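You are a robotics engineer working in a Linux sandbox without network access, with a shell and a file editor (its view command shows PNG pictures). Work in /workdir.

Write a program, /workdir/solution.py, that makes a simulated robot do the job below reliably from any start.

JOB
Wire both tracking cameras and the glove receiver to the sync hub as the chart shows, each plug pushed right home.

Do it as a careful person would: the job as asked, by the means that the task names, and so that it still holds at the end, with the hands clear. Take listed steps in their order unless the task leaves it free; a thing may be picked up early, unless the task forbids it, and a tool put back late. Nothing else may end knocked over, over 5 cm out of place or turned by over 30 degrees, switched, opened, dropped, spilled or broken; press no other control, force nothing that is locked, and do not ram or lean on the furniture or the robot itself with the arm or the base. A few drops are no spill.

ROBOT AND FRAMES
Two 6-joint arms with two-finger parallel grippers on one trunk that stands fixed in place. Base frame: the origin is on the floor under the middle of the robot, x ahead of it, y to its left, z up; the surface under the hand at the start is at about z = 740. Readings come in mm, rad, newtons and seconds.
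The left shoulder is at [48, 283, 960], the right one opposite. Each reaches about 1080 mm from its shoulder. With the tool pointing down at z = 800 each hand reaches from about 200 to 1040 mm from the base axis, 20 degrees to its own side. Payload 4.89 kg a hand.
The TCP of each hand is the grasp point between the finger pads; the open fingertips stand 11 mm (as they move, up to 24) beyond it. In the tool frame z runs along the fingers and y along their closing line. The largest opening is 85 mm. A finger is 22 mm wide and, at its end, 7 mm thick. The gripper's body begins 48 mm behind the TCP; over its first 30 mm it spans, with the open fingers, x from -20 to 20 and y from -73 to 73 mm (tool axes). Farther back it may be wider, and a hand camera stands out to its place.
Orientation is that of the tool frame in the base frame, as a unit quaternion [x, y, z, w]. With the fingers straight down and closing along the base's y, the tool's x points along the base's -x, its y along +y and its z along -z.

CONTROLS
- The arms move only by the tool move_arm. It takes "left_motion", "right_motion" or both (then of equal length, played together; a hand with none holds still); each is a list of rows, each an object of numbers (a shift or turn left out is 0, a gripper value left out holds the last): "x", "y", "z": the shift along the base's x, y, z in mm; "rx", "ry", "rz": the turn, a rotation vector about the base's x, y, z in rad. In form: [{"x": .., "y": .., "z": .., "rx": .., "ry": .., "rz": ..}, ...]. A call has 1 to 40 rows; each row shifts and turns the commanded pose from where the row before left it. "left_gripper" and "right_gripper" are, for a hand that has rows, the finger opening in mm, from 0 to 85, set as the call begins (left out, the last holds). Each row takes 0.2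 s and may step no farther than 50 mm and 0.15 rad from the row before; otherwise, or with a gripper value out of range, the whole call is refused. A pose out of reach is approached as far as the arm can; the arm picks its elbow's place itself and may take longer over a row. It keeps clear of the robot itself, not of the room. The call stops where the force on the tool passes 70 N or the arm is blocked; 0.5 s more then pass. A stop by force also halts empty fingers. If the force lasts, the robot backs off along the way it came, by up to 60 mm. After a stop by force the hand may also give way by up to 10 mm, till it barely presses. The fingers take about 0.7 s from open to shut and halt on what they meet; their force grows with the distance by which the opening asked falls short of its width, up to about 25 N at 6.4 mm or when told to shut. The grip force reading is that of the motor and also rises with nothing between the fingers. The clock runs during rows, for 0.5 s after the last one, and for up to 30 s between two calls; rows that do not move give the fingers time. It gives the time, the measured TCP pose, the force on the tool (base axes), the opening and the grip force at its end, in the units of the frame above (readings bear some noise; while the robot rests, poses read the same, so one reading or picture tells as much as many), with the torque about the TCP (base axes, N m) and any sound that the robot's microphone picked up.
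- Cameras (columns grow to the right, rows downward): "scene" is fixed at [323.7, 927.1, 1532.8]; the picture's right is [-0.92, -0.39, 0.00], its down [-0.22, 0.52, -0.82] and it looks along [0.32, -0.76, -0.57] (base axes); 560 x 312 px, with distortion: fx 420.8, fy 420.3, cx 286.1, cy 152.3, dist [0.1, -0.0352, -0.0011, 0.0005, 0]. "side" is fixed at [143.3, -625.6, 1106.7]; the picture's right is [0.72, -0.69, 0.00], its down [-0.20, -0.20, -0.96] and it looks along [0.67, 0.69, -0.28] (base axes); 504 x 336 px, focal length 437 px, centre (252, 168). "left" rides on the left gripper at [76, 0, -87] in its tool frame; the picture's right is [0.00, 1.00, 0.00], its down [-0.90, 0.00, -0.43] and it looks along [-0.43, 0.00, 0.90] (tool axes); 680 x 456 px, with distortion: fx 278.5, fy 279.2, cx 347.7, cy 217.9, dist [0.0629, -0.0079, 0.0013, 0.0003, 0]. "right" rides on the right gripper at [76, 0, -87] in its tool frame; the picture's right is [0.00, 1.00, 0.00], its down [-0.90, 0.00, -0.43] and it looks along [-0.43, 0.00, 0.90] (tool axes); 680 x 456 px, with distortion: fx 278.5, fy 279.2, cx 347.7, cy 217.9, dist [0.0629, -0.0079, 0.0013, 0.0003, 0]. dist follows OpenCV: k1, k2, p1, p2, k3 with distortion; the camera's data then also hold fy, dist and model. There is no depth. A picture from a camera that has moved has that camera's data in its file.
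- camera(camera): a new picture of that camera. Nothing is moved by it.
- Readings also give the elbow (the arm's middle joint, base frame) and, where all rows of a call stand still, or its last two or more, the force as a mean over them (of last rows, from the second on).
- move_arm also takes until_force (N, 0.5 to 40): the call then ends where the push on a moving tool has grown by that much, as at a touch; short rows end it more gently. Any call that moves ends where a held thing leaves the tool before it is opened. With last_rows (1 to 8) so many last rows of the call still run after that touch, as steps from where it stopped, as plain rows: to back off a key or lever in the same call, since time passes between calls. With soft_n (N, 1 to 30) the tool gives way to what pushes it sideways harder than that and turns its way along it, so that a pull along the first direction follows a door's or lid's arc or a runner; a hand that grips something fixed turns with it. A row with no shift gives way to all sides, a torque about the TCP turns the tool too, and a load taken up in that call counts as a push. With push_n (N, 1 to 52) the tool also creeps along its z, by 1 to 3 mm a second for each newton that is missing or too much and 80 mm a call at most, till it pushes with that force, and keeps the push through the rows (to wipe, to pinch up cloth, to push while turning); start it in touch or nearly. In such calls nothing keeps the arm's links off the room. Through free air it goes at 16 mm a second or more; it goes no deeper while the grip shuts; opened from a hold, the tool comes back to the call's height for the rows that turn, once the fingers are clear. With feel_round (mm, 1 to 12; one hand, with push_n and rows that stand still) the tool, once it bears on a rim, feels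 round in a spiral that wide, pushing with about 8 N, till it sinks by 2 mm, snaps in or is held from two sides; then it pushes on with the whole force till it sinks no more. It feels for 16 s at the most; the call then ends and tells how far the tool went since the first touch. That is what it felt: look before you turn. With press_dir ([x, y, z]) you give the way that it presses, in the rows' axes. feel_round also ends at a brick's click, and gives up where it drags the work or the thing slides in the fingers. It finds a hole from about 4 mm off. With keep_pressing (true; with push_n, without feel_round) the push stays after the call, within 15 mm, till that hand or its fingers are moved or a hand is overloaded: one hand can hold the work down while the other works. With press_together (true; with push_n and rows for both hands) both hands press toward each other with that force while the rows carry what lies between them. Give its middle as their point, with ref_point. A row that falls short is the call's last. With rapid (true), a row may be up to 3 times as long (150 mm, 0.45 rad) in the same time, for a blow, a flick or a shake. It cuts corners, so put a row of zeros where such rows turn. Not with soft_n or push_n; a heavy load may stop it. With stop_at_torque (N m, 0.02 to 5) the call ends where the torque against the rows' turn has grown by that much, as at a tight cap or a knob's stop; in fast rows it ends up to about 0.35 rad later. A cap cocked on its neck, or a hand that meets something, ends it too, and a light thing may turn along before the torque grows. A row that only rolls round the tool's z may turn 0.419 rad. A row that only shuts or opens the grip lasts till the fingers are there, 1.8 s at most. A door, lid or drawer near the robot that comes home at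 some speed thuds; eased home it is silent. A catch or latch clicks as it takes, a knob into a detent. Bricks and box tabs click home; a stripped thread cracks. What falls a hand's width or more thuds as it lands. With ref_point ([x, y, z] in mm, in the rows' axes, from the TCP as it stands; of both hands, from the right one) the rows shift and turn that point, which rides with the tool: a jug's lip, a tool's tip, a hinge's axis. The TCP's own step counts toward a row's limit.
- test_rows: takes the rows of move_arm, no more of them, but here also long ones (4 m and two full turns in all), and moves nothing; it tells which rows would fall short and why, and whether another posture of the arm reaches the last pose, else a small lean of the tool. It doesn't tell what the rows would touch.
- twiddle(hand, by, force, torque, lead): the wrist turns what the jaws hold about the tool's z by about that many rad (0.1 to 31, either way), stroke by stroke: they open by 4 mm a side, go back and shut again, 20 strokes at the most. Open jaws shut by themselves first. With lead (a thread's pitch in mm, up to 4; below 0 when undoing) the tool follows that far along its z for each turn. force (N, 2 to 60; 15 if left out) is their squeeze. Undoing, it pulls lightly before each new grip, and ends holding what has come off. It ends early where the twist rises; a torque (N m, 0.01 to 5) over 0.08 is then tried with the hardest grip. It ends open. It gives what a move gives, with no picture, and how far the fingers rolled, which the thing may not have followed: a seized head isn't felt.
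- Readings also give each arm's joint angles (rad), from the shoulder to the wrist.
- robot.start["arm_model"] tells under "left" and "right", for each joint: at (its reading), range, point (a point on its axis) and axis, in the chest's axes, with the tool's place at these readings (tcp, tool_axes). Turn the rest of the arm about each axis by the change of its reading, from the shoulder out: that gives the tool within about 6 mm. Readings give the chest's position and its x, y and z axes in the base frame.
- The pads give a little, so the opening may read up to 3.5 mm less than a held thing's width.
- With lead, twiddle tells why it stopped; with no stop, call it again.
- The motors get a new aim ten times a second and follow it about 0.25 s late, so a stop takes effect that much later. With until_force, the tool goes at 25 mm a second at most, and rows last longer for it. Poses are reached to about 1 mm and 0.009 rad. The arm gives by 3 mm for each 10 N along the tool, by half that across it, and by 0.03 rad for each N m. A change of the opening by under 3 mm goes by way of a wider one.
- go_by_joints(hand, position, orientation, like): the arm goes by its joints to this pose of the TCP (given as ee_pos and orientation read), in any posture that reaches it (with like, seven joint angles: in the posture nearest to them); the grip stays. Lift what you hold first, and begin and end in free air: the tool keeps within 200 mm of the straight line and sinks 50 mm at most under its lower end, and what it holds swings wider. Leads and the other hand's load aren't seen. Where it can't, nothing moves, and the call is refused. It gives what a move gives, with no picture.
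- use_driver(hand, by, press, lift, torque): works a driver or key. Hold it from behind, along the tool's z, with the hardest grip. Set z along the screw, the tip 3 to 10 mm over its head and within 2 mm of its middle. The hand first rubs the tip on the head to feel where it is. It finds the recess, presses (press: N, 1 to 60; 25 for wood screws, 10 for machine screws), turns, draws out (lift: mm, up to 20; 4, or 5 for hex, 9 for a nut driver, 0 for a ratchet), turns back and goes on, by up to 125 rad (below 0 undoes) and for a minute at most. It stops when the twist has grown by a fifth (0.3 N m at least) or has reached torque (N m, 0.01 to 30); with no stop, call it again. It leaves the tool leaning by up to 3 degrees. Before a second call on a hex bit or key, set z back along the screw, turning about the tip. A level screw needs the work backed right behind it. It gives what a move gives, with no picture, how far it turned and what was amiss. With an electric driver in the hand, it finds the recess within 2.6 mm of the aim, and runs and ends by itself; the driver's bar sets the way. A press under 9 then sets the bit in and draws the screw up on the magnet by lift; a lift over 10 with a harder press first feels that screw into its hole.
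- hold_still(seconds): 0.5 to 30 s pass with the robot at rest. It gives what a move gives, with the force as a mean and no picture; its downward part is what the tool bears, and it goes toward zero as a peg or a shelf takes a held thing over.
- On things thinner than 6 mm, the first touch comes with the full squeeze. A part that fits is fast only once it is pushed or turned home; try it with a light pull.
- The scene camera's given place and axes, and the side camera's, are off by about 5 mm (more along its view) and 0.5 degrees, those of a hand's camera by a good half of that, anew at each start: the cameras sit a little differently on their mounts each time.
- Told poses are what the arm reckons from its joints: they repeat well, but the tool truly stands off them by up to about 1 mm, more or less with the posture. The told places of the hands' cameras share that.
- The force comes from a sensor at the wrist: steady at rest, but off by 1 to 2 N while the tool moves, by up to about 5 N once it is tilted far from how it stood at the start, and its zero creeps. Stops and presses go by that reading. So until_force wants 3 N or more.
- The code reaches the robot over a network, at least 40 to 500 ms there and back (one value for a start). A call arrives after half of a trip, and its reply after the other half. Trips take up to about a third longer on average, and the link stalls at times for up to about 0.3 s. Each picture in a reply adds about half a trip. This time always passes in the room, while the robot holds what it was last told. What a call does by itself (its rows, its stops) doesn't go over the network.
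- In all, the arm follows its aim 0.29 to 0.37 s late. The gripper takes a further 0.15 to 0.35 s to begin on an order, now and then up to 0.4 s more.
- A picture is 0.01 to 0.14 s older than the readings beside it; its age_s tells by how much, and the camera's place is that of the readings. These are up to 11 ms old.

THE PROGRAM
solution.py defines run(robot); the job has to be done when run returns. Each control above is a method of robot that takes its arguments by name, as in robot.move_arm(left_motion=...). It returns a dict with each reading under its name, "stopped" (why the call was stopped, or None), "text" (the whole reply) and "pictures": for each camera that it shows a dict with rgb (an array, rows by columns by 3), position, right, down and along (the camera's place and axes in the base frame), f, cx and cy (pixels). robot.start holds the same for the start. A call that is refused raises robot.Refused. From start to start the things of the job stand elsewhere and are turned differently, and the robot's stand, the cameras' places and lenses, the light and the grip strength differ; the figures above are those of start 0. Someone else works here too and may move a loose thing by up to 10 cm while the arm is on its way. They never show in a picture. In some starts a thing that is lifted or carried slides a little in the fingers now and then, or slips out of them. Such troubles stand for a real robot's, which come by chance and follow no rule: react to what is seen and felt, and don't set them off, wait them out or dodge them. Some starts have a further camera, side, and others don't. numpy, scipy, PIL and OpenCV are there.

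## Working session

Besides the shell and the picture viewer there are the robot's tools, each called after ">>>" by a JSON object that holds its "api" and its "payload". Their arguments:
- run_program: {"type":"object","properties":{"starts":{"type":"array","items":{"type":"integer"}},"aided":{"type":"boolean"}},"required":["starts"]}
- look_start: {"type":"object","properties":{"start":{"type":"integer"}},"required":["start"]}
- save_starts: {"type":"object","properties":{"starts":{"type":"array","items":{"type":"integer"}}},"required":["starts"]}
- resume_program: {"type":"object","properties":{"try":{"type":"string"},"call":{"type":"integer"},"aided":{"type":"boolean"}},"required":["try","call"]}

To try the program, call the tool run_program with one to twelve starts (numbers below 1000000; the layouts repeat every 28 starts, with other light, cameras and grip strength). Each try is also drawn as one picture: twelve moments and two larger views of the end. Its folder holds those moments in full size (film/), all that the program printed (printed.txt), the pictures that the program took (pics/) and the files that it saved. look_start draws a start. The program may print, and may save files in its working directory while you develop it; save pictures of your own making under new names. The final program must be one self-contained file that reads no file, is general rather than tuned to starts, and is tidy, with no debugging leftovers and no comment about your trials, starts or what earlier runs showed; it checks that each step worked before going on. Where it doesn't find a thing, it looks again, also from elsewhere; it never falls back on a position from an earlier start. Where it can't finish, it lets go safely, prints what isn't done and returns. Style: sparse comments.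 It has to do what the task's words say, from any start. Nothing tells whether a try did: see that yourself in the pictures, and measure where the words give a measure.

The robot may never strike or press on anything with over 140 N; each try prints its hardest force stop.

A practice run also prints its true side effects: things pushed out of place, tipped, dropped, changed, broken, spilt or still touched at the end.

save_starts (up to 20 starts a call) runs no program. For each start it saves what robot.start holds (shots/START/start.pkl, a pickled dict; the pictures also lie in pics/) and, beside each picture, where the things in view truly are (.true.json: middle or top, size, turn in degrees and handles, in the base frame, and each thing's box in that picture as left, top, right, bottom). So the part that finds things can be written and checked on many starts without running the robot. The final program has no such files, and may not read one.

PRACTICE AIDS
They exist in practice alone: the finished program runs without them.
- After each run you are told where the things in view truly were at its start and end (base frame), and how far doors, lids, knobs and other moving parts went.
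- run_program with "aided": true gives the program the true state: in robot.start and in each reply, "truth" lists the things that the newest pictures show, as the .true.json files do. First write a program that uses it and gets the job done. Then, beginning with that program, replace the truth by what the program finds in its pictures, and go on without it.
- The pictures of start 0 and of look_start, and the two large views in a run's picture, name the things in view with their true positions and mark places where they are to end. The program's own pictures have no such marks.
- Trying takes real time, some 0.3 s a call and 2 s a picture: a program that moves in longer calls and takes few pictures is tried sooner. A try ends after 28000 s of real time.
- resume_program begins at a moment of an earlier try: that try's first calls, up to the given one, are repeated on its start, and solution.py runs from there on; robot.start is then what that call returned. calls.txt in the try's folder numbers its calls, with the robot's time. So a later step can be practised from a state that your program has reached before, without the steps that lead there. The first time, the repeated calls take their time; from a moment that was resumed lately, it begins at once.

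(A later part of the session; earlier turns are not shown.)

>>> {"api": "run_program", "payload": {"starts": [1,2,4,8,9,11,12,15,19,20,22,26]}}

```text
start 1: the program ran to its end; ended at 768 s after 460 calls; force stops 0; side effects: none; picture: runs/007_start1/film.png
truly, at the start (base frame, mm): blue data lead middle [755.0, 372.0, 743.0]; blue plug middle [858.0, 333.0, 747.0], turned -124.0 degrees; blue plug middle [828.0, 290.0, 747.0], turned -124.0 degrees; yellow sync lead middle [752.0, 176.0, 743.0]; yellow plug middle [846.0, 234.0, 747.0], turned -72.0 degrees; yellow plug middle [862.0, 184.0, 747.0], turned -72.0 degrees; red power lead middle [735.0, 68.0, 743.0]; red plug middle [824.0, 128.0, 747.0], turned -69.0 degrees; red plug middle [842.0, 79.0, 747.0], turned -68.0 degrees; blue data lead middle [654.0, -5.0, 744.0]; blue plug middle [760.0, 28.0, 748.0], turned -87.0 degrees; blue plug middle [762.0, -28.0, 747.0], turned -88.0 degrees; yellow sync lead middle [753.0, -62.0, 743.0]; yellow plug middle [866.0, -52.0, 747.0], turned -105.0 degrees; yellow plug middle [852.0, -102.0, 747.0], turned -105.0 degrees; red power lead middle [724.0, -234.0, 743.0]
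truly, at the end (base frame, mm): blue data lead middle [783.0, 212.0, 758.0]; blue plug middle [885.0, 281.0, 770.0], turned -90.0 degrees; blue plug middle [885.0, 143.0, 770.0], turned -90.0 degrees; yellow sync lead middle [783.0, 176.0, 756.0]; yellow plug middle [885.0, 245.0, 770.0], turned -90.0 degrees; yellow plug middle [885.0, 107.0, 770.0], turned -90.0 degrees; red power lead middle [783.0, 141.0, 755.0]; red plug middle [883.0, 209.0, 770.0], turned -90.0 degrees; red plug middle [883.0, 71.0, 770.0], turned -90.0 degrees; blue data lead middle [789.0, -64.0, 757.0]; blue plug middle [885.0, 35.0, 770.0], turned -90.0 degrees; blue plug middle [885.0, -139.0, 770.0], turned -90.0 degrees; yellow sync lead middle [789.0, -85.0, 756.0]; yellow plug middle [885.0, -1.0, 770.0], turned -90.0 degrees; yellow plug middle [885.0, -175.0, 770.0], turned -90.0 degrees; red power lead middle [787.0, -123.0, 758.0]
All seven leads are plugged in.
{'SCENE': 17, 'MOVE': 1, 'STEP': 14, 'SNAP': 14, 'DRAG': 1} real 1230s

start 2: the program ran to its end; ended at 723 s after 440 calls; force stops 0; side effects: none; picture: runs/007_start2/film.png
truly, at the start (base frame, mm): blue data lead middle [731.0, 316.0, 743.0]; blue plug middle [836.0, 285.0, 747.0], turned -120.0 degrees; blue plug middle [811.0, 240.0, 747.0], turned -120.0 degrees; yellow sync lead middle [620.0, 69.0, 743.0]; yellow plug middle [728.0, 94.0, 747.0], turned -90.0 degrees; yellow plug middle [727.0, 42.0, 748.0], turned -90.0 degrees; red power lead middle [749.0, 50.0, 743.0]; red plug middle [843.0, 103.0, 747.0], turned -75.0 degrees; red plug middle [857.0, 53.0, 747.0], turned -75.0 degrees; blue data lead middle [761.0, -101.0, 743.0]; blue plug middle [850.0, -32.0,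 747.0], turned -66.0 degrees; blue plug middle [866.0, -81.0, 747.0], turned -63.0 degrees; yellow sync lead middle [687.0, -171.0, 744.0]; yellow plug middle [790.0, -134.0, 749.0], turned -86.0 degrees; yellow plug middle [799.0, -189.0, 747.0], turned -85.0 degrees; red power lead middle [625.0, -282.0, 743.0]
truly, at the end (base frame, mm): blue data lead middle [783.0, 161.0, 757.0]; blue plug middle [885.0, 231.0, 770.0], turned -90.0 degrees; blue plug middle [885.0, 93.0, 770.0], turned -90.0 degrees; yellow sync lead middle [783.0, 127.0, 756.0]; yellow plug middle [886.0, 195.0, 770.0], turned -90.0 degrees; yellow plug middle [885.0, 57.0, 770.0], turned -90.0 degrees; red power lead middle [783.0, 90.0, 755.0]; red plug middle [883.0, 159.0, 770.0], turned -90.0 degrees; red plug middle [883.0, 21.0, 770.0], turned -90.0 degrees; blue data lead middle [787.0, -101.0, 755.0]; blue plug middle [885.0, -15.0, 770.0], turned -90.0 degrees; blue plug middle [885.0, -189.0, 770.0], turned -90.0 degrees; yellow sync lead middle [787.0, -138.0, 756.0]; yellow plug middle [885.0, -51.0, 770.0], turned -90.0 degrees; yellow plug middle [885.0, -225.0, 770.0], turned -90.0 degrees; red power lead middle [787.0, -174.0, 756.0]
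All seven leads are plugged in.
{'SCENE': 16, 'STEP': 14, 'SNAP': 14, 'MOVE': 1} real 1127s

start 4: the program ran to its end; ended at 1061 s after 534 calls; force stops 0; side effects: none; picture: runs/007_start4/film.png
truly, at the start (base frame, mm): blue data lead middle [575.0, 241.0, 740.0]; blue plug middle [684.0, 255.0, 747.0], turned -96.0 degrees; blue plug middle [678.0, 203.0, 748.0], turned -96.0 degrees; yellow sync lead middle [674.0, 202.0, 743.0]; yellow plug middle [778.0, 214.0, 747.0], turned -116.0 degrees; yellow plug middle [755.0, 167.0, 747.0], turned -116.0 degrees; red power lead middle [746.0, 98.0, 743.0]; red plug middle [841.0, 150.0, 747.0], turned -75.0 degrees; red plug middle [854.0, 99.0, 747.0], turned -75.0 degrees; blue data lead middle [695.0, -38.0, 743.0]; blue plug middle [788.0, 20.0, 747.0], turned -72.0 degrees; blue plug middle [805.0, -29.0, 747.0], turned -72.0 degrees; yellow sync lead middle [733.0, -106.0, 743.0]; yellow plug middle [839.0, -75.0, 747.0], turned -87.0 degrees; yellow plug middle [841.0, -127.0, 747.0], turned -87.0 degrees; red power lead middle [700.0, -188.0, 743.0]
truly, at the end (base frame, mm): blue data lead middle [783.0, 210.0, 755.0]; blue plug middle [885.0, 281.0, 769.0], turned -90.0 degrees; blue plug middle [885.0, 143.0, 770.0], turned -90.0 degrees; yellow sync lead middle [794.0, 163.0, 755.0]; yellow plug middle [885.0, 245.0, 770.0], turned -90.0 degrees; yellow plug middle [885.0, 107.0, 770.0], turned -90.0 degrees; red power lead middle [783.0, 140.0, 755.0]; red plug middle [883.0, 209.0, 770.0], turned -89.0 degrees; red plug middle [883.0, 71.0, 770.0], turned -90.0 degrees; blue data lead middle [788.0, -54.0, 755.0]; blue plug middle [885.0, 35.0, 770.0],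 turned -90.0 degrees; blue plug middle [885.0, -139.0, 770.0], turned -90.0 degrees; yellow sync lead middle [788.0, -82.0, 754.0]; yellow plug middle [885.0, -1.0, 770.0], turned -90.0 degrees; yellow plug middle [885.0, -175.0, 770.0], turned -91.0 degrees; red power lead middle [809.0, -108.0, 761.0]
All seven leads are plugged in.
{'SCENE': 21, 'STEP': 18, 'SNAP': 14, 'MOVE': 1, 'SETBACK:a cable runs between the fingers': 1, 'SETBACK:the fingers met something on the way in': 2, 'SETBACK:the fingers did not shut on the plug alone': 1, 'PUSH HOME': 1} real 1514s

start 8: the program ran to its end; ended at 764 s after 441 calls; force stops 0; side effects: none; picture: runs/007_start8/film.png
truly, at the start (base frame, mm): blue data lead middle [739.0, 381.0, 743.0]; blue plug middle [849.0, 372.0, 747.0], turned -108.0 degrees; blue plug middle [832.0, 322.0, 747.0], turned -108.0 degrees; yellow sync lead middle [662.0, 187.0, 744.0]; yellow plug middle [766.0, 222.0, 747.0], turned -85.0 degrees; yellow plug middle [772.0, 170.0, 748.0], turned -85.0 degrees; red power lead middle [766.0, 168.0, 743.0]; red plug middle [874.0, 159.0, 747.0], turned -109.0 degrees; red plug middle [857.0, 109.0, 747.0], turned -108.0 degrees; blue data lead middle [711.0, -7.0, 743.0]; blue plug middle [818.0, 20.0, 747.0], turned -90.0 degrees; blue plug middle [818.0, -32.0, 747.0], turned -90.0 degrees; yellow sync lead middle [645.0, -91.0, 743.0]; yellow plug middle [754.0, -75.0, 747.0], turned -95.0 degrees; yellow plug middle [749.0, -127.0, 747.0], turned -95.0 degrees; red power lead middle [698.0, -248.0, 743.0]
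truly, at the end (base frame, mm): blue data lead middle [783.0, 211.0, 757.0]; blue plug middle [885.0, 281.0, 770.0], turned -90.0 degrees; blue plug middle [885.0, 143.0, 770.0], turned -90.0 degrees; yellow sync lead middle [783.0, 176.0, 756.0]; yellow plug middle [885.0, 245.0, 770.0], turned -90.0 degrees; yellow plug middle [885.0, 107.0, 770.0], turned -90.0 degrees; red power lead middle [783.0, 139.0, 755.0]; red plug middle [883.0, 209.0, 770.0], turned -90.0 degrees; red plug middle [883.0, 71.0, 770.0], turned -90.0 degrees; blue data lead middle [787.0, -51.0, 756.0]; blue plug middle [885.0, 35.0, 770.0], turned -90.0 degrees; blue plug middle [885.0, -139.0, 770.0], turned -90.0 degrees; yellow sync lead middle [788.0, -89.0, 755.0]; yellow plug middle [885.0, -1.0, 770.0], turned -90.0 degrees; yellow plug middle [885.0, -175.0, 770.0], turned -90.0 degrees; red power lead middle [787.0, -123.0, 756.0]
All seven leads are plugged in.
{'SCENE': 16, 'STEP': 15, 'SNAP': 14, 'SETBACK:the fingers met something on the way in': 1, 'SLID': 1} real 1221s

start 9: the program ran to its end; ended at 804 s after 479 calls; force stops 0; side effects: none; picture: runs/007_start9/film.png
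truly, at the start (base frame, mm): blue data lead middle [813.0, 339.0, 743.0]; blue plug middle [919.0, 375.0, 747.0], turned -84.0 degrees; blue plug middle [919.0, 323.0, 747.0], turned -83.0 degrees; yellow sync lead middle [721.0, 294.0, 743.0]; yellow plug middle [824.0, 261.0, 747.0], turned -122.0 degrees; yellow plug middle [808.0, 227.0, 747.0], turned -115.0 degrees; red power lead middle [763.0, 92.0, 743.0]; red plug middle [868.0, 119.0, 747.0], turned -90.0 degrees; red plug middle [868.0, 67.0, 747.0], turned -90.0 degrees; blue data lead middle [684.0, 11.0, 743.0]; blue plug middle [790.0, 39.0, 747.0], turned -88.0 degrees; blue plug middle [792.0, -13.0, 747.0], turned -88.0 degrees; yellow sync lead middle [705.0, -93.0, 743.0]; yellow plug middle [812.0, -69.0, 747.0], turned -91.0 degrees; yellow plug middle [812.0, -121.0, 747.0], turned -91.0 degrees; red power lead middle [695.0, -169.0, 743.0]
truly, at the end (base frame, mm): blue data lead middle [825.0, 180.0, 765.0]; blue plug middle [885.0, 280.0, 770.0], turned -87.0 degrees; blue plug middle [885.0, 143.0, 770.0], turned -90.0 degrees; yellow sync lead middle [783.0, 175.0, 757.0]; yellow plug middle [885.0, 245.0, 770.0], turned -90.0 degrees; yellow plug middle [885.0, 107.0, 770.0], turned -90.0 degrees; red power lead middle [783.0, 141.0, 755.0]; red plug middle [883.0, 209.0, 770.0], turned -90.0 degrees; red plug middle [883.0, 71.0, 770.0], turned -90.0 degrees; blue data lead middle [787.0, -53.0, 759.0]; blue plug middle [885.0, 35.0, 770.0], turned -90.0 degrees; blue plug middle [885.0, -139.0, 770.0], turned -90.0 degrees; yellow sync lead middle [788.0, -93.0, 756.0]; yellow plug middle [885.0, -1.0, 770.0], turned -90.0 degrees; yellow plug middle [885.0, -175.0, 770.0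], turned -90.0 degrees; red power lead middle [789.0, -112.0, 757.0]
All seven leads are plugged in.
{'SCENE': 18, 'STEP': 15, 'SNAP': 14, 'PUSH HOME': 1, 'DRAG': 1, 'SETBACK:the plug does not sit well between the fingers': 1} real 1276s

start 11: the program did not end by itself; ended at 191 s after 125 calls; force stops 0; side effects: none; picture: runs/007_start11/film.png
truly, at the start (base frame, mm): blue data lead middle [687.0, 372.0, 743.0]; blue plug middle [773.0, 436.0, 747.0], turned -66.0 degrees; blue plug middle [796.0, 397.0, 747.0], turned -69.0 degrees; yellow sync lead middle [694.0, 323.0, 745.0]; yellow plug middle [811.0, 317.0, 747.0], turned -100.0 degrees; yellow plug middle [783.0, 271.0, 747.0], turned -102.0 degrees; red power lead middle [721.0, 184.0, 743.0]; red plug middle [825.0, 208.0, 747.0], turned -88.0 degrees; red plug middle [827.0, 158.0, 747.0], turned -92.0 degrees; blue data lead middle [702.0, 86.0, 743.0]; blue plug middle [809.0, 105.0, 747.0], turned -92.0 degrees; blue plug middle [807.0, 57.0, 747.0], turned -94.0 degrees; yellow sync lead middle [705.0, -40.0, 743.0]; yellow plug middle [802.0, 13.0, 747.0], turned -75.0 degrees; yellow plug middle [816.0, -37.0, 747.0], turned -75.0 degrees; red power lead middle [676.0, -125.0, 743.0]
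truly, at the end (base frame, mm): blue data lead middle [687.0, 371.0, 743.0]; blue plug middle [773.0, 436.0, 747.0], turned -66.0 degrees; blue plug middle [796.0, 397.0, 747.0], turned -67.0 degrees; yellow sync lead middle [783.0, 277.0, 755.0]; yellow plug middle [885.0, 345.0, 770.0], turned -90.0 degrees; yellow plug middle [886.0, 207.0, 770.0], turned -90.0 degrees; red power lead middle [765.0, 270.0, 750.0]; red plug middle [883.0, 309.0, 770.0], turned -90.0 degrees; red plug middle [832.0, 164.0, 747.0], turned -129.0 degrees; blue data lead middle [702.0, 86.0, 743.0]; blue plug middle [809.0, 105.0, 747.0], turned -92.0 degrees; blue plug middle [807.0, 57.0, 747.0], turned -94.0 degrees; yellow sync lead middle [705.0, -40.0, 743.0]; yellow plug middle [802.0, 13.0, 747.0], turned -75.0 degrees; yellow plug middle [816.0, -37.0, 747.0], turned -75.0 degrees; red power lead middle [676.0, -125.0, 743.0]

start 12: the program ran to its end; ended at 786 s after 491 calls; force stops 0; side effects: none; picture: runs/007_start12/film.png
truly, at the start (base frame, mm): blue data lead middle [796.0, 410.0, 743.0]; blue plug middle [906.0, 404.0, 747.0], turned -107.0 degrees; blue plug middle [891.0, 354.0, 747.0], turned -107.0 degrees; yellow sync lead middle [702.0, 217.0, 743.0]; yellow plug middle [812.0, 221.0, 747.0], turned -101.0 degrees; yellow plug middle [802.0, 170.0, 747.0], turned -101.0 degrees; red power lead middle [767.0, 118.0, 743.0]; red plug middle [873.0, 137.0, 747.0], turned -94.0 degrees; red plug middle [870.0, 85.0, 747.0], turned -94.0 degrees; blue data lead middle [691.0, -37.0, 744.0]; blue plug middle [786.0, 21.0, 747.0], turned -71.0 degrees; blue plug middle [797.0, -25.0, 748.0], turned -68.0 degrees; yellow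 sync lead middle [698.0, -91.0, 744.0]; yellow plug middle [808.0, -72.0, 747.0], turned -93.0 degrees; yellow plug middle [802.0, -121.0, 748.0], turned -91.0 degrees; red power lead middle [765.0, -99.0, 745.0]
truly, at the end (base frame, mm): blue data lead middle [783.0, 211.0, 756.0]; blue plug middle [885.0, 281.0, 770.0], turned -90.0 degrees; blue plug middle [885.0, 143.0, 770.0], turned -90.0 degrees; yellow sync lead middle [783.0, 176.0, 756.0]; yellow plug middle [885.0, 245.0, 770.0], turned -90.0 degrees; yellow plug middle [885.0, 107.0, 770.0], turned -90.0 degrees; red power lead middle [783.0, 139.0, 755.0]; red plug middle [883.0, 209.0, 770.0], turned -90.0 degrees; red plug middle [883.0, 71.0, 770.0], turned -90.0 degrees; blue data lead middle [788.0, -54.0, 755.0]; blue plug middle [885.0, 35.0, 770.0], turned -90.0 degrees; blue plug middle [885.0, -139.0, 770.0], turned -90.0 degrees; yellow sync lead middle [789.0, -101.0, 756.0]; yellow plug middle [885.0, -1.0, 770.0], turned -89.0 degrees; yellow plug middle [885.0, -175.0, 770.0], turned -90.0 degrees; red power lead middle [788.0, -118.0, 755.0]
All seven leads are plugged in.
{'SCENE': 18, 'STEP': 14, 'SNAP': 13, 'MOVE': 1, 'DRAG': 1, 'MISS': 6, 'NOSNAP': 1, 'PUSH HOME': 1} real 1275s

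start 15: the program ran to its end; ended at 868 s after 455 calls; force stops 0; side effects: none; picture: runs/007_start15/film.png
truly, at the start (base frame, mm): blue data lead middle [833.0, 346.0, 743.0]; blue plug middle [939.0, 379.0, 747.0], turned -86.0 degrees; blue plug middle [939.0, 327.0, 747.0], turned -86.0 degrees; yellow sync lead middle [754.0, 296.0, 743.0]; yellow plug middle [864.0, 275.0, 747.0], turned -111.0 degrees; yellow plug middle [841.0, 231.0, 747.0], turned -115.0 degrees; red power lead middle [752.0, 71.0, 743.0]; red plug middle [831.0, 146.0, 747.0], turned -60.0 degrees; red plug middle [855.0, 100.0, 747.0], turned -60.0 degrees; blue data lead middle [736.0, 3.0, 744.0]; blue plug middle [836.0, 36.0, 747.0], turned -85.0 degrees; blue plug middle [848.0, -1.0, 747.0], turned -80.0 degrees; yellow sync lead middle [651.0, -42.0, 744.0]; yellow plug middle [752.0, -1.0, 748.0], turned -82.0 degrees; yellow plug middle [762.0, -56.0, 747.0], turned -85.0 degrees; red power lead middle [590.0, -163.0, 742.0]
truly, at the end (base frame, mm): blue data lead middle [785.0, 202.0, 757.0]; blue plug middle [885.0, 281.0, 770.0], turned -90.0 degrees; blue plug middle [885.0, 143.0, 770.0], turned -90.0 degrees; yellow sync lead middle [783.0, 176.0, 756.0]; yellow plug middle [886.0, 245.0, 770.0], turned -90.0 degrees; yellow plug middle [885.0, 107.0, 770.0], turned -90.0 degrees; red power lead middle [783.0, 140.0, 755.0]; red plug middle [883.0, 209.0, 770.0], turned -90.0 degrees; red plug middle [883.0, 71.0, 770.0], turned -90.0 degrees; blue data lead middle [787.0, -53.0, 756.0]; blue plug middle [885.0, 35.0, 770.0], turned -90.0 degrees; blue plug middle [885.0, -139.0, 770.0], turned -90.0 degrees; yellow sync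 lead middle [787.0, -87.0, 757.0]; yellow plug middle [885.0, -1.0, 770.0], turned -90.0 degrees; yellow plug middle [885.0, -175.0, 770.0], turned -90.0 degrees; red power lead middle [787.0, -126.0, 757.0]
All seven leads are plugged in.
{'SCENE': 17, 'STEP': 14, 'SNAP': 14, 'MOVE': 1, 'DRAG': 1} real 1297s

start 19: the program ran to its end; ended at 800 s after 419 calls; force stops 0; side effects: none; picture: runs/007_start19/film.png
truly, at the start (base frame, mm): blue data lead middle [677.0, 306.0, 743.0]; blue plug middle [766.0, 371.0, 747.0], turned -67.0 degrees; blue plug middle [786.0, 323.0, 747.0], turned -67.0 degrees; yellow sync lead middle [623.0, 171.0, 743.0]; yellow plug middle [732.0, 191.0, 747.0], turned -93.0 degrees; yellow plug middle [729.0, 139.0, 747.0], turned -93.0 degrees; red power lead middle [774.0, 302.0, 750.0]; red plug middle [876.0, 275.0, 747.0], turned -117.0 degrees; red plug middle [853.0, 229.0, 747.0], turned -117.0 degrees; blue data lead middle [755.0, 0.0, 743.0]; blue plug middle [839.0, 72.0, 747.0], turned -63.0 degrees; blue plug middle [862.0, 25.0, 747.0], turned -63.0 degrees; yellow sync lead middle [626.0, 7.0, 743.0]; yellow plug middle [733.0, 36.0, 747.0], turned -89.0 degrees; yellow plug middle [734.0, -16.0, 747.0], turned -89.0 degrees; red power lead middle [654.0, -118.0, 743.0]
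truly, at the end (base frame, mm): blue data lead middle [783.0, 261.0, 757.0]; blue plug middle [885.0, 331.0, 770.0], turned -90.0 degrees; blue plug middle [885.0, 193.0, 770.0], turned -90.0 degrees; yellow sync lead middle [783.0, 223.0, 756.0]; yellow plug middle [885.0, 295.0, 770.0], turned -90.0 degrees; yellow plug middle [885.0, 157.0, 770.0], turned -90.0 degrees; red power lead middle [786.0, 204.0, 756.0]; red plug middle [883.0, 259.0, 770.0], turned -89.0 degrees; red plug middle [883.0, 121.0, 770.0], turned -90.0 degrees; blue data lead middle [788.0, -2.0, 755.0]; blue plug middle [885.0, 85.0, 770.0], turned -90.0 degrees; blue plug middle [885.0, -89.0, 770.0], turned -90.0 degrees; yellow sync lead middle [788.0, -42.0, 758.0]; yellow plug middle [885.0, 49.0, 770.0], turned -90.0 degrees; yellow plug middle [885.0, -125.0, 770.0], turned -90.0 degrees; red power lead middle [787.0, -74.0, 755.0]
All seven leads are plugged in.
{'SCENE': 15, 'STEP': 14, 'SNAP': 14} real 1211s

start 20: the program ran to its end; ended at 942 s after 498 calls; force stops 0; side effects: none; picture: runs/007_start20/film.png
truly, at the start (base frame, mm): blue data lead middle [819.0, 454.0, 743.0]; blue plug middle [928.0, 465.0, 747.0], turned -98.0 degrees; blue plug middle [921.0, 414.0, 747.0], turned -98.0 degrees; yellow sync lead middle [747.0, 361.0, 743.0]; yellow plug middle [852.0, 326.0, 747.0], turned -122.0 degrees; yellow plug middle [824.0, 281.0, 747.0], turned -122.0 degrees; red power lead middle [708.0, 166.0, 743.0]; red plug middle [805.0, 213.0, 747.0], turned -78.0 degrees; red plug middle [816.0, 162.0, 747.0], turned -78.0 degrees; blue data lead middle [725.0, 77.0, 743.0]; blue plug middle [828.0, 116.0, 747.0], turned -82.0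 degrees; blue plug middle [835.0, 65.0, 747.0], turned -82.0 degrees; yellow sync lead middle [654.0, -49.0, 743.0]; yellow plug middle [749.0, 9.0, 747.0], turned -72.0 degrees; yellow plug middle [765.0, -40.0, 747.0], turned -72.0 degrees; red power lead middle [758.0, -17.0, 746.0]
truly, at the end (base frame, mm): blue data lead middle [822.0, 277.0, 765.0]; blue plug middle [885.0, 380.0, 770.0], turned -88.0 degrees; blue plug middle [885.0, 243.0, 770.0], turned -90.0 degrees; yellow sync lead middle [783.0, 276.0, 755.0]; yellow plug middle [885.0, 345.0, 770.0], turned -90.0 degrees; yellow plug middle [885.0, 207.0, 770.0], turned -90.0 degrees; red power lead middle [783.0, 240.0, 756.0]; red plug middle [883.0, 309.0, 770.0], turned -90.0 degrees; red plug middle [883.0, 171.0, 770.0], turned -90.0 degrees; blue data lead middle [787.0, 48.0, 758.0]; blue plug middle [885.0, 135.0, 770.0], turned -90.0 degrees; blue plug middle [885.0, -39.0, 770.0], turned -90.0 degrees; yellow sync lead middle [788.0, 5.0, 756.0]; yellow plug middle [885.0, 99.0, 770.0], turned -90.0 degrees; yellow plug middle [885.0, -75.0, 770.0], turned -90.0 degrees; red power lead middle [788.0, -17.0, 756.0]
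All seven leads are plugged in.
{'SCENE': 19, 'STEP': 16, 'SNAP': 14, 'MOVE': 1, 'SETBACK:the fingers met something on the way in': 1, 'SETBACK:the fingers did not shut on the plug alone': 1, 'DRAG': 1} real 1515s

start 22: the program did not end by itself; ended at 82 s after 74 calls; force stops 0; side effects: none; picture: runs/007_start22/film.png
truly, at the start (base frame, mm): blue data lead middle [817.0, 357.0, 743.0]; blue plug middle [924.0, 378.0, 747.0], turned -92.0 degrees; blue plug middle [922.0, 326.0, 747.0], turned -92.0 degrees; yellow sync lead middle [671.0, 244.0, 743.0]; yellow plug middle [781.0, 237.0, 747.0], turned -107.0 degrees; yellow plug middle [766.0, 187.0, 747.0], turned -107.0 degrees; red power lead middle [757.0, 67.0, 743.0]; red plug middle [844.0, 135.0, 747.0], turned -65.0 degrees; red plug middle [862.0, 86.0, 747.0], turned -66.0 degrees; blue data lead middle [710.0, -25.0, 757.0]; blue plug middle [817.0, -37.0, 748.0], turned 178.0 degrees; blue plug middle [809.0, -54.0, 747.0], turned -28.0 degrees; yellow sync lead middle [700.0, -155.0, 743.0]; yellow plug middle [786.0, -85.0, 747.0], turned -65.0 degrees; yellow plug middle [808.0, -132.0, 747.0], turned -65.0 degrees; red power lead middle [642.0, -183.0, 744.0]
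truly, at the end (base frame, mm): blue data lead middle [817.0, 357.0, 743.0]; blue plug middle [924.0, 378.0, 747.0], turned -92.0 degrees; blue plug middle [922.0, 326.0, 747.0], turned -92.0 degrees; yellow sync lead middle [671.0, 244.0, 743.0]; yellow plug middle [781.0, 237.0, 747.0], turned -107.0 degrees; yellow plug middle [766.0, 187.0, 747.0], turned -107.0 degrees; red power lead middle [757.0, 67.0, 743.0]; red plug middle [844.0, 135.0, 747.0], turned -65.0 degrees; red plug middle [862.0, 86.0, 747.0], turned -66.0 degrees; blue data lead middle [713.0, -14.0, 755.0]; blue plug middle [818.0, -31.0, 747.0], turned -128.0 degrees; blue plug middle [809.0, -54.0, 747.0], turned -82.0 degrees; yellow sync lead middle [763.0, -45.0, 751.0]; yellow plug middle [885.0, -1.0, 770.0], turned -90.0 degrees; yellow plug middle [837.0, -144.0, 747.0], turned -121.0 degrees; red power lead middle [659.0, -148.0, 743.0]

start 26: the program did not end by itself; ended at 711 s after 382 calls; force stops 0; side effects: none; picture: runs/007_start26/film.png
truly, at the start (base frame, mm): blue data lead middle [742.0, 283.0, 743.0]; blue plug middle [836.0, 341.0, 747.0], turned -72.0 degrees; blue plug middle [852.0, 292.0, 747.0], turned -72.0 degrees; yellow sync lead middle [688.0, 241.0, 744.0]; yellow plug middle [798.0, 243.0, 748.0], turned -103.0 degrees; yellow plug middle [788.0, 192.0, 747.0], turned -103.0 degrees; red power lead middle [715.0, 112.0, 743.0]; red plug middle [818.0, 146.0, 747.0], turned -86.0 degrees; red plug middle [822.0, 94.0, 747.0], turned -86.0 degrees; blue data lead middle [665.0, 1.0, 743.0]; blue plug middle [773.0, 18.0, 747.0], turned -95.0 degrees; blue plug middle [769.0, -34.0, 747.0], turned -95.0 degrees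; yellow sync lead middle [714.0, -78.0, 744.0]; yellow plug middle [824.0, -81.0, 747.0], turned -106.0 degrees; yellow plug middle [809.0, -131.0, 747.0], turned -106.0 degrees; red power lead middle [623.0, -129.0, 743.0]
truly, at the end (base frame, mm): blue data lead middle [771.0, 211.0, 750.0]; blue plug middle [838.0, 337.0, 747.0], turned -47.0 degrees; blue plug middle [885.0, 143.0, 770.0], turned -90.0 degrees; yellow sync lead middle [783.0, 176.0, 756.0]; yellow plug middle [885.0, 245.0, 770.0], turned -90.0 degrees; yellow plug middle [885.0, 107.0, 770.0], turned -90.0 degrees; red power lead middle [783.0, 139.0, 755.0]; red plug middle [883.0, 209.0, 770.0], turned -90.0 degrees; red plug middle [883.0, 71.0, 770.0], turned -90.0 degrees; blue data lead middle [787.0, -50.0, 759.0]; blue plug middle [885.0, 35.0, 770.0], turned -90.0 degrees; blue plug middle [885.0, -139.0, 770.0], turned -90.0 degrees; yellow sync lead middle [786.0, -89.0, 762.0]; yellow plug middle [885.0, -1.0, 770.0], turned -90.0 degrees; yellow plug middle [885.0, -175.0, 770.0], turned -90.0 degrees; red power lead middle [745.0, -209.0, 748.0]
```

```bash
cd /workdir && ls && for s in 11 22 26; do echo == $s; ls runs/007_start$s; tail -5 runs/007_start$s/printed.txt; tail -8 runs/007_start$s/log.txt; tail -3 runs/007_start$s/calls.txt; done
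```

```text
base.py
build.sh
cal0.py
cal4.pkl
cal6.pkl
ed.py
exp.py
hd.py
lg.sh
lib.py
mates.py
pics
runs
sc.py
shots
solution.py
src
src_run6
start0
t1.py
t10.py
t11.py
t12.py
t13.py
t2.py
t3.py
t4.py
t5.py
t6.py
t7.py
t8.py
t9.py
tl.py
up.py
v
== 11
calls.txt
film
film.png
log.txt
pics
printed.txt
solution.py
state.pkl
[108 252s]   fit 11 (57, 'left') d [ 0.11  0.03 -0.01] [ 0.01  0.08 -0.09] in tool [-1.57  0.16 19.65] 0.98
[109 255s]    mv l [870.2 206.8 788.8] [-0.34 -0.23 -0.53] F [-2.87  0.02  0.69] w 14.8 
[109 255s] entered 4.16 2.8 side [ 4.16 -0.23 -0.53] [-2.8  -0.15  0.66]
[110 259s]    mv l [880.1 206.9 788.9] [-4.35 -0.15 -0.43] F [-14.41   0.38   3.04] w 14.8 ['heard: snap']
[111 260s]    mv l [880.  206.8 788.9] [-1.1  -0.25 -0.43] F [-7.4  0.7  1.2] w 14.8 
[111 260s] SNAP ('hub', 1)
[112 261s]    mv l [880.  206.9 788.9] [-1.1  -0.15 -0.43] F [0.35 0.   0.27] w 21.2 
[113 262s]    mv l [877.3 206.8 889.9] [ 1.7  -0.03 -0.1 ] F [0.3 0.5 0.3] w 21.2 
123 190.2 s move_arm
124 190.4 s camera
125 190.8 s camera
== 22
calls.txt
film
film.png
log.txt
pics
printed.txt
solution.py
state.pkl
[57 114s]    mv r [867.5  -1.  789.2] [-0.3   0.06 -0.19] F [-3.47  1.41  0.18] w 14.7 
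[57 114s] entered 4.2 2.65 side [ 4.2   0.05 -0.19] [-2.65  0.97  0.14]
[58 117s]    mv r [877.9  -0.8 789.8] [-3.93  0.27  0.41] F [-18.05  -0.32   1.4 ] w 14.7 ['heard: snap']
[59 119s]    mv r [878.   -0.8 789.9] [-6.33  0.28  0.51] F [-25.89  -1.49   2.88] w 14.7 
[60 120s]    mv r [877.8  -1.  789.7] [-1.2   0.07  0.31] F [-6.2  3.1  0.3] w 14.7 
[60 120s] SNAP ('hub', 4)
[61 121s]    mv r [877.8  -1.  789.7] [-1.2   0.07  0.31] F [-1.14  0.66 -0.08] w 20.8 
[62 122s]    mv r [875.7  -1.6 890. ] [ 2.27 -0.45  0.  ] F [-0.6  0.5 -0.2] w 20.8 
72 82.2 s move_arm
73 82.2 s camera
74 82.4 s camera
== 26
calls.txt
film
film.png
log.txt
pics
printed.txt
solution.py
state.pkl
[365 1008s]    mv l [869.5 142.  789.6] [-0.33 -0.23  0.17] F [-3.11  0.4  -0.28] w 14.8 
[365 1008s] entered 4.17 3.39 side [ 4.17 -0.23  0.17] [-3.39  0.24 -0.64]
[366 1012s]    mv l [878.7 141.9 789.7] [-3.13 -0.34  0.27] F [-12.11   1.43   1.45] w 14.8 ['heard: snap']
[367 1014s]    mv l [878.8 141.9 789.8] [-5.53 -0.34  0.37] F [-18.35   1.89   1.97] w 14.8 
[368 1015s]    mv l [878.6 141.9 789.6] [-1.2  -0.34  0.17] F [-4.5  1.   0.2] w 14.8 
[368 1015s] SNAP ('hub', 0)
[369 1016s]    mv l [878.6 142.  789.5] [-1.2  -0.24  0.07] F [0.41 0.19 0.22] w 21.3 
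[370 1018s]    mv l [875.9 142.4 889.7] [ 1.48  0.4  -0.3 ] F [ 0.3  0.1 -0.1] w 21.3 
380 709.7 s move_arm
381 710.0 s camera
382 710.5 s camera
```

```bash
cd /workdir && wc -l src/* && cat src/a_view.py src/b_devices.py
```

```text
  160 src/a_view.py
  169 src/b_devices.py
  158 src/c_plugs.py
  235 src/d_leads.py
  443 src/e_plan.py
  381 src/f_robot.py
   68 src/z_dev.py
 1614 total
"""Wires two tracking cameras and a glove receiver to the sync hub."""
from functools import lru_cache, partial
from itertools import permutations

import cv2
import numpy as np
from scipy import ndimage
from scipy.optimize import least_squares
from scipy.spatial import cKDTree
from scipy.spatial.transform import Rotation as Rot

TABLE = 740.0
BLUE, YELLOW, RED, GREEN = range(4)
PLAIN, HIDDEN = -1, -2
COLOUR_NAMES = ("blue", "yellow", "red", "green")
HUES = np.radians([222.0, 50.0, 357.0, 143.0])
UP = np.array([0.0, 0.0, 1.0])
NOTHING = np.zeros((0, 3))


def unit(v):
    return v / (np.linalg.norm(v, axis=-1, keepdims=True) + 1e-12)


def wrap(a):
    return (a + np.pi) % (2 * np.pi) - np.pi


def turn(yaw=0.0, pitch=0.0, roll=0.0):
    """Axes whose x heads along yaw and rises by pitch."""
    return Rot.from_euler("ZYX", [yaw, -pitch, roll]).as_matrix()


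def spin(vector):
    return Rot.from_rotvec(vector).as_matrix()


def sample(image, uv):
    return ndimage.map_coordinates(image, [uv[..., 1], uv[..., 0]], order=1, mode="nearest")


# ---------------------------------------------------------------- pictures

class Mount:
    """How a hand camera truly differs from its told data: shift, turn, focal scale, centre."""
    SPREAD = np.array([3.0, 3.0, 4.0, 0.005, 0.005, 0.005, 0.005, 0.8, 0.8])

    def __init__(self):
        self.error = np.zeros(9)


class View:
    """A hand camera's picture with its geometry and its pixels sorted by lead colour."""

    def __init__(self, picture, mount, opening):
        self.mount = mount
        self.told_at = np.array(picture["position"], float)
        u, _, vt = np.linalg.svd(np.array([picture[k] for k in ("right", "down", "along")], float).T)
        self.told_axes = u @ vt
        self.focal = np.array([picture["f"], picture.get("fy", picture["f"])])
        self.centre = np.array([picture["cx"], picture["cy"]])
        self.dist = np.array(picture.get("dist", np.zeros(5)), float)
        self.tool_axes = self.told_axes @ CAMERA_AXES.T
        self.tool_at = self.told_at - self.tool_axes @ CAMERA_AT
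        self.size = np.array(picture["rgb"].shape[1::-1])
        self.free = self.clear_of_gripper(opening)
        self.sort_colours(np.asarray(picture["rgb"], np.float32))

    def camera(self, error=None):
        error = self.mount.error if error is None else error
        return (self.told_at + self.told_axes @ error[:3], self.told_axes @ spin(error[3:6]),
                self.focal * (1 + error[6]), self.centre + error[7:])

    def project(self, points, error=None):
        at, axes, focal, centre = self.camera(error)
        q = (np.asarray(points, float) - at) @ axes
        depth = np.maximum(q[..., 2], 1.0)
        x, y = q[..., 0] / depth, q[..., 1] / depth
        k1, k2, p1, p2, k3 = self.dist
        r2 = np.minimum(x * x + y * y, 4.0)
        gain = 1 + r2 * (k1 + r2 * (k2 + r2 * k3))
        xy = np.stack([x * gain + 2 * p1 * x * y + p2 * (r2 + 2 * x * x),
                       y * gain + p1 * (r2 + 2 * y * y) + 2 * p2 * x * y], -1)
        return xy * focal + centre

    def rays(self, uv):
        at, axes, focal, centre = self.camera()
        xy = (np.asarray(uv, float).reshape(-1, 1, 2) - centre) / focal
        xy = cv2.undistortPoints(xy, np.eye(3), self.dist).reshape(-1, 2)
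        return at, unit(np.c_[xy, np.ones(len(xy))] @ axes.T)

    def pick(self, image, uv, outside=0):
        ij = np.rint(np.clip(uv, -9, 9999)).astype(int)
        inside = ((ij >= 0) & (ij < self.size)).all(-1)
        ij = np.clip(ij, 0, self.size - 1)
        return np.where(inside, image[ij[..., 1], ij[..., 0]], outside)

    def sees(self, uv):
        return self.pick(self.free, uv, False)

    def warp(self, image, uv):
        uv = np.clip(uv, -9, 9999).astype(np.float32)
        return cv2.remap(image.astype(np.float32), uv[..., 0], uv[..., 1], cv2.INTER_LINEAR)

    def clear_of_gripper(self, opening):
        half, tip = opening / 2, fingertip(opening)
        mask = np.ones(self.size[::-1], np.uint8)
        for side in (-1, 1):
            pad = [(x, side * (half + y), z) for x in (-11, 11) for y, z in
                   ((0, tip - 2), (12, tip - 2), (0, tip - 38), (14, tip - 38))]
            inner = [(x, side * y, z) for x in (-8, 20) for y, z in
                     ((half, tip - 40), (half + 18, tip - 40), (8, -75), (40, -75))]
            outer = [(x, side * y, z) for x in (-6, 14) for y, z in
                     ((half + 5, tip - 37), (half + 23, tip - 39), (half + 28, tip - 50), (70, -72), (30, -80))]
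            palm = [(x, side * y, z) for x, y in ((38, 0), (30, 25), (0, 42), (-10, 0)) for z in (-66, -80)]
            for part in (pad, inner, outer, palm):
                uv = self.project(self.tool_at + np.array(part, float) @ self.tool_axes.T)
                cv2.fillConvexPoly(mask, cv2.convexHull(np.rint(uv).astype(np.int32)), 0)
        return cv2.erode(mask, np.ones((3, 3), np.uint8), borderValue=0) > 0

    def sort_colours(self, rgb):
        """Balances the white on the table, then finds each pixel's share of each lead colour."""
        grid = np.stack(np.meshgrid(np.arange(5, self.size[0], 10), np.arange(5, self.size[1], 10)), -1)
        probe = rgb[5::10, 5::10][self.sees(grid)]
        plain = probe[np.ptp(probe, axis=1) < 0.42 * probe.max(1)]
        plain = plain if len(plain) > 30 else probe
        plain = plain[plain.sum(1) >= np.median(plain.sum(1))]
        warmth = plain[:, 0] / (plain[:, 2] + 1)
        white = np.median(plain[warmth >= np.median(warmth)], axis=0)
        rgb = rgb / np.maximum(white, 10)
        self.light = rgb.mean(-1)
        a = rgb[..., 0] - (rgb[..., 1] + rgb[..., 2]) / 2
        b = (rgb[..., 1] - rgb[..., 2]) * np.float32(0.866)
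        self.chroma = [a * np.float32(np.cos(h)) + b * np.float32(np.sin(h)) for h in HUES]
        a, b, top = (cv2.GaussianBlur(c, (0, 0), 0.7) for c in (a, b, rgb.max(-1)))
        off = np.abs(wrap(np.arctan2(b, a)[..., None] - HUES.astype(np.float32)))
        self.vivid = np.hypot(a, b) / (top + 0.08)
        coloured = (self.vivid > 0.3) & (off.min(-1) < 0.45)
        self.label = np.where(coloured, off.argmin(-1), PLAIN).astype(np.int8)
        self.depths = {}

    def depth_in(self, colour):
        """Pixels inside a colour's patches, negative outside; about zero where another colour may hide it."""
        if colour not in self.depths:
            chroma = cv2.GaussianBlur(self.chroma[colour], (0, 0), 0.6)
            mask = (self.label == colour) & (chroma > 0.45 * cv2.dilate(chroma, np.ones((5, 5))))
            inside, outside = (cv2.distanceTransform(m.astype(np.uint8), cv2.DIST_L2, 5) for m in (mask, ~mask))
            depth = np.clip(np.where(mask, inside - 0.5, 0.5 - outside), -4, 1.8)
            depth[(self.label != PLAIN) & (self.label != colour)] = -0.2
            self.depths[colour] = cv2.GaussianBlur(depth, (0, 0), 0.7)
        return self.depths[colour]


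CAMERA_AT = np.array([76.4, 0.0, -86.8])
CAMERA_AXES = np.array([[0.0, 1.0, 0.0], [-0.90283, 0.0, -0.43], [-0.43, 0.0, 0.90283]]).T


def fingertip(opening):
    """How far the fingertips stand beyond the TCP."""
    return float(np.interp(opening, [0, 15, 30, 50, 70, 85], [24.0, 23.8, 23.0, 20.2, 15.7, 11.0]))


# ---------------------------------------------------------------- devices

SOCKET_PITCH, SOCKET_HEIGHT, DEVICE_HEIGHT = 36.0, 30.0, 50.0
FRAME = np.array([14.35, 12.31])
STRIPE_BACK = 7.0
PORTS = {"left camera": (BLUE, YELLOW, RED),
         "hub": (BLUE, YELLOW, RED, BLUE, YELLOW, RED, GREEN),
         "right camera": (BLUE, YELLOW, RED),
         "glove receiver": (GREEN,)}
# The chart: each lead runs from a device's port to a hub port, both counted from the left.
CHART = [(("left camera", i), ("hub", i)) for i in range(3)]
CHART += [(("hub", 3 + i), ("right camera", i)) for i in range(3)]
CHART += [(("hub", 6), ("glove receiver", 0))]


def port_offset(name, index):
    return ((len(PORTS[name]) - 1) / 2 - index) * SOCKET_PITCH


def socket_pose(devices, port):
    """The middle of a socket's mouth, and axes whose x leads into it."""
    place = devices[port[0]]
    axes = turn(place[3])
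    return place[:3] + axes[:, 1] * port_offset(*port), axes


def find_devices(views):
    """Rough face middles and headings, from the colour stripes on top of the dark cases."""
    xs, ys = np.arange(700.0, 1060.0), np.arange(-650.0, 650.0)
    grid = np.stack(np.meshgrid(xs, ys, [TABLE + DEVICE_HEIGHT], indexing="ij"), -1)[:, :, 0]
    stripes = np.zeros((4,) + grid.shape[:2], np.float32)
    for view in views:
        uv = view.project(grid)
        dark = cv2.blur(view.warp((view.light < 0.62) & (view.label < 0), uv), (30, 3))
        case = np.minimum(np.roll(dark, 9, 0), np.maximum(np.roll(dark, -8, 0), np.roll(dark, -21, 0)))
        for colour in range(4):
            patch = cv2.blur(view.warp(view.label == colour, uv), (28, 5))
            stripes[colour] = np.maximum(stripes[colour], patch * np.minimum(1, 1.6 * case))
    stripes = [cv2.GaussianBlur(cv2.dilate(s, np.ones((3, 3))), (0, 0), 1.5) for s in stripes]

    def search(name, allowed):
        best = (0.0, None)
        for yaw in sorted(np.arange(-0.24, 0.25, 0.02), key=abs):
            score = 0
            for i, colour in enumerate(PORTS[name]):
                shift = np.rint(-turn(yaw)[:2, 1] * port_offset(name, i)).astype(int)
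                score = score + np.roll(stripes[colour], shift, (0, 1)) / len(PORTS[name])
            score = score * allowed
            at = np.unravel_index(score.argmax(), score.shape)
            if score[at] > best[0]:
                face = grid[at] - turn(yaw)[:, 0] * STRIPE_BACK
                best = (score[at], np.array([face[0], face[1], TABLE + SOCKET_HEIGHT, yaw]))
        return best[1] if best[0] > 0.45 else None

    hub = search("hub", 1)
    if hub is None:
        return {}
    back, left = np.moveaxis((grid - hub[:3]) @ turn(hub[3])[:, :2], -1, 0)
    row = np.abs(back) < 55
    found = {"hub": hub,
             "left camera": search("left camera", row & (left > 170) & (left < 380)),
             "right camera": search("right camera", row & (left < -170) & (left > -380)),
             "glove receiver": search("glove receiver", row & (left < -150) & (left > -480))}
    return {name: place for name, place in found.items() if place is not None}


def frame_points():
    """Points along a socket's painted frame, with the direction across the line at each."""
    points, across = [], []
    for side in (-1, 1):
        for s in np.linspace(-0.8, 0.8, 7):
            points += [(0, side * FRAME[0], s * FRAME[1]), (0, s * FRAME[0], side * FRAME[1])]
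            across += [(0, 1, 0), (0, 0, 1)]
    return np.array(points), np.array(across, float)


def frames_in_view(view, name, place):
    points, _ = frame_points()
    axes, eye = turn(place[3]), view.camera()[0]
    for i, colour in enumerate(PORTS[name]):
        local = points + [0, port_offset(name, i), 0]
        world = place[:3] + local @ axes.T
        sight = world.mean(0) - eye
        if np.linalg.norm(sight) < 340 and unit(sight) @ axes[:, 0] > 0.4:
            yield colour, local, world


def frames_shift(view, devices):
    """The shift in pixels that best lays the expected frames on the painted ones."""
    ridges = [np.clip(cv2.GaussianBlur(c, (0, 0), 1.5) - cv2.GaussianBlur(c, (0, 0), 4), -0.02, 0.03) * view.free
              for c in view.chroma]
    shifts = np.stack(np.meshgrid(np.arange(-26, 27), np.arange(-26, 27)), -1).reshape(-1, 2)
    score = np.zeros(len(shifts))
    for name, place in devices.items():
        for colour, _, world in frames_in_view(view, name, place):
            score += view.pick(ridges[colour], view.project(world) + shifts[:, None]).sum(1)
    return shifts[score.argmax()]


def measure_frames(view, name, place, reach, guess=0):
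    """Where the frames' lines truly run in a picture: device points, pixels, normals, weights."""
    across, axes = frame_points()[1], turn(place[3])
    steps = np.arange(-reach - 4, reach + 4.01, 0.25)
    found = []
    for colour, local, world in frames_in_view(view, name, place):
        uv = view.project(world)
        along = view.project(world + np.cross(across, [1, 0, 0]) @ axes.T) - uv
        normal = unit(along[:, ::-1] * [1, -1])
        uv = uv + guess
        line = uv[:, None] + steps[:, None] * normal[:, None]
        profile = np.mean([sample(view.chroma[colour], line + s * along[:, None])
                           for s in (-1.4, -0.7, 0, 0.7, 1.4)], 0)
        ridge = ndimage.gaussian_filter1d(profile, 4) - ndimage.gaussian_filter1d(profile, 10)
        peak = np.where(np.abs(steps) <= reach, ridge, -1).argmax(1)
        lo, top, hi = (ridge[np.arange(len(uv)), peak + k] for k in (-1, 0, 1))
        shift = steps[peak] + 0.125 * (hi - lo) / np.maximum(2 * top - lo - hi, 1e-9)
        seen = uv + shift[:, None] * normal
        good = (top > 0.012) & (top >= lo) & (top >= hi)
        good &= view.sees(seen + 4 * normal) & view.sees(seen - 4 * normal)
        if good.sum() >= 4:
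            good &= top > 0.35 * np.median(top[good])
            found.append((local[good], seen[good], normal[good], np.clip(top[good] / 0.05, 0.3, 1)))
    return [np.concatenate(part) for part in zip(*found)]


def frame_misses(view, marks, place, error=None):
    local, seen, normal, weight = marks
    uv = view.project(place[:3] + local @ turn(place[3]).T, error)
    return ((uv - seen) * normal).sum(1) * weight


def calibrate(views, mount, rough):
    """Fits one hand camera's mount and the devices' places to the frames in its pictures."""
    names = list(rough)
    start = np.array([rough[n] for n in names])
    places = start.copy()
    guesses = [frames_shift(v, rough) for v in views]
    for reach in (5, 6, 4, 2.5, 2):
        marks = [(v, k, measure_frames(v, n, places[k], reach, guess))
                 for v, guess in zip(views, guesses) for k, n in enumerate(names)]
        marks, guesses = [m for m in marks if m[2]], [0] * len(views)
        if not marks:
            return {}

        def misses(x):
            trial = x[9:].reshape(-1, 4)
            miss = np.concatenate([frame_misses(v, m, trial[k], x[:9]) for v, k, m in marks])
            return np.r_[miss / (1 + (miss / (0.15 * reach)) ** 2) ** 0.3, x[:9] / Mount.SPREAD,
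                         ((trial - start) / [15, 15, 0.6, 0.1]).ravel()]

        fit = least_squares(misses, np.r_[mount.error, places.ravel()], max_nfev=12,
                            x_scale=np.r_[Mount.SPREAD, np.tile([3, 3, 3, 0.03], len(names))])
        mount.error, places = fit.x[:9], fit.x[9:].reshape(-1, 4)
    hits = [sum((np.abs(frame_misses(v, m, places[k])) < 0.6).sum() for v, j, m in marks if j == k)
            for k in range(len(names))]
    return {n: places[k] for k, n in enumerate(names) if hits[k] >= 45}


DEVICE_SIZE = {"left camera": (80, 59), "hub": (70, 138), "right camera": (80, 59), "glove receiver": (60, 27)}


def in_devices(devices, points, margin):
    inside = np.zeros(len(points), bool)
    for name, place in devices.items():
        back, left, _ = ((points - place[:3]) @ turn(place[3])).T
        inside |= (back > -margin) & (np.abs(left) < DEVICE_SIZE[name][1] + margin)
    return inside
```

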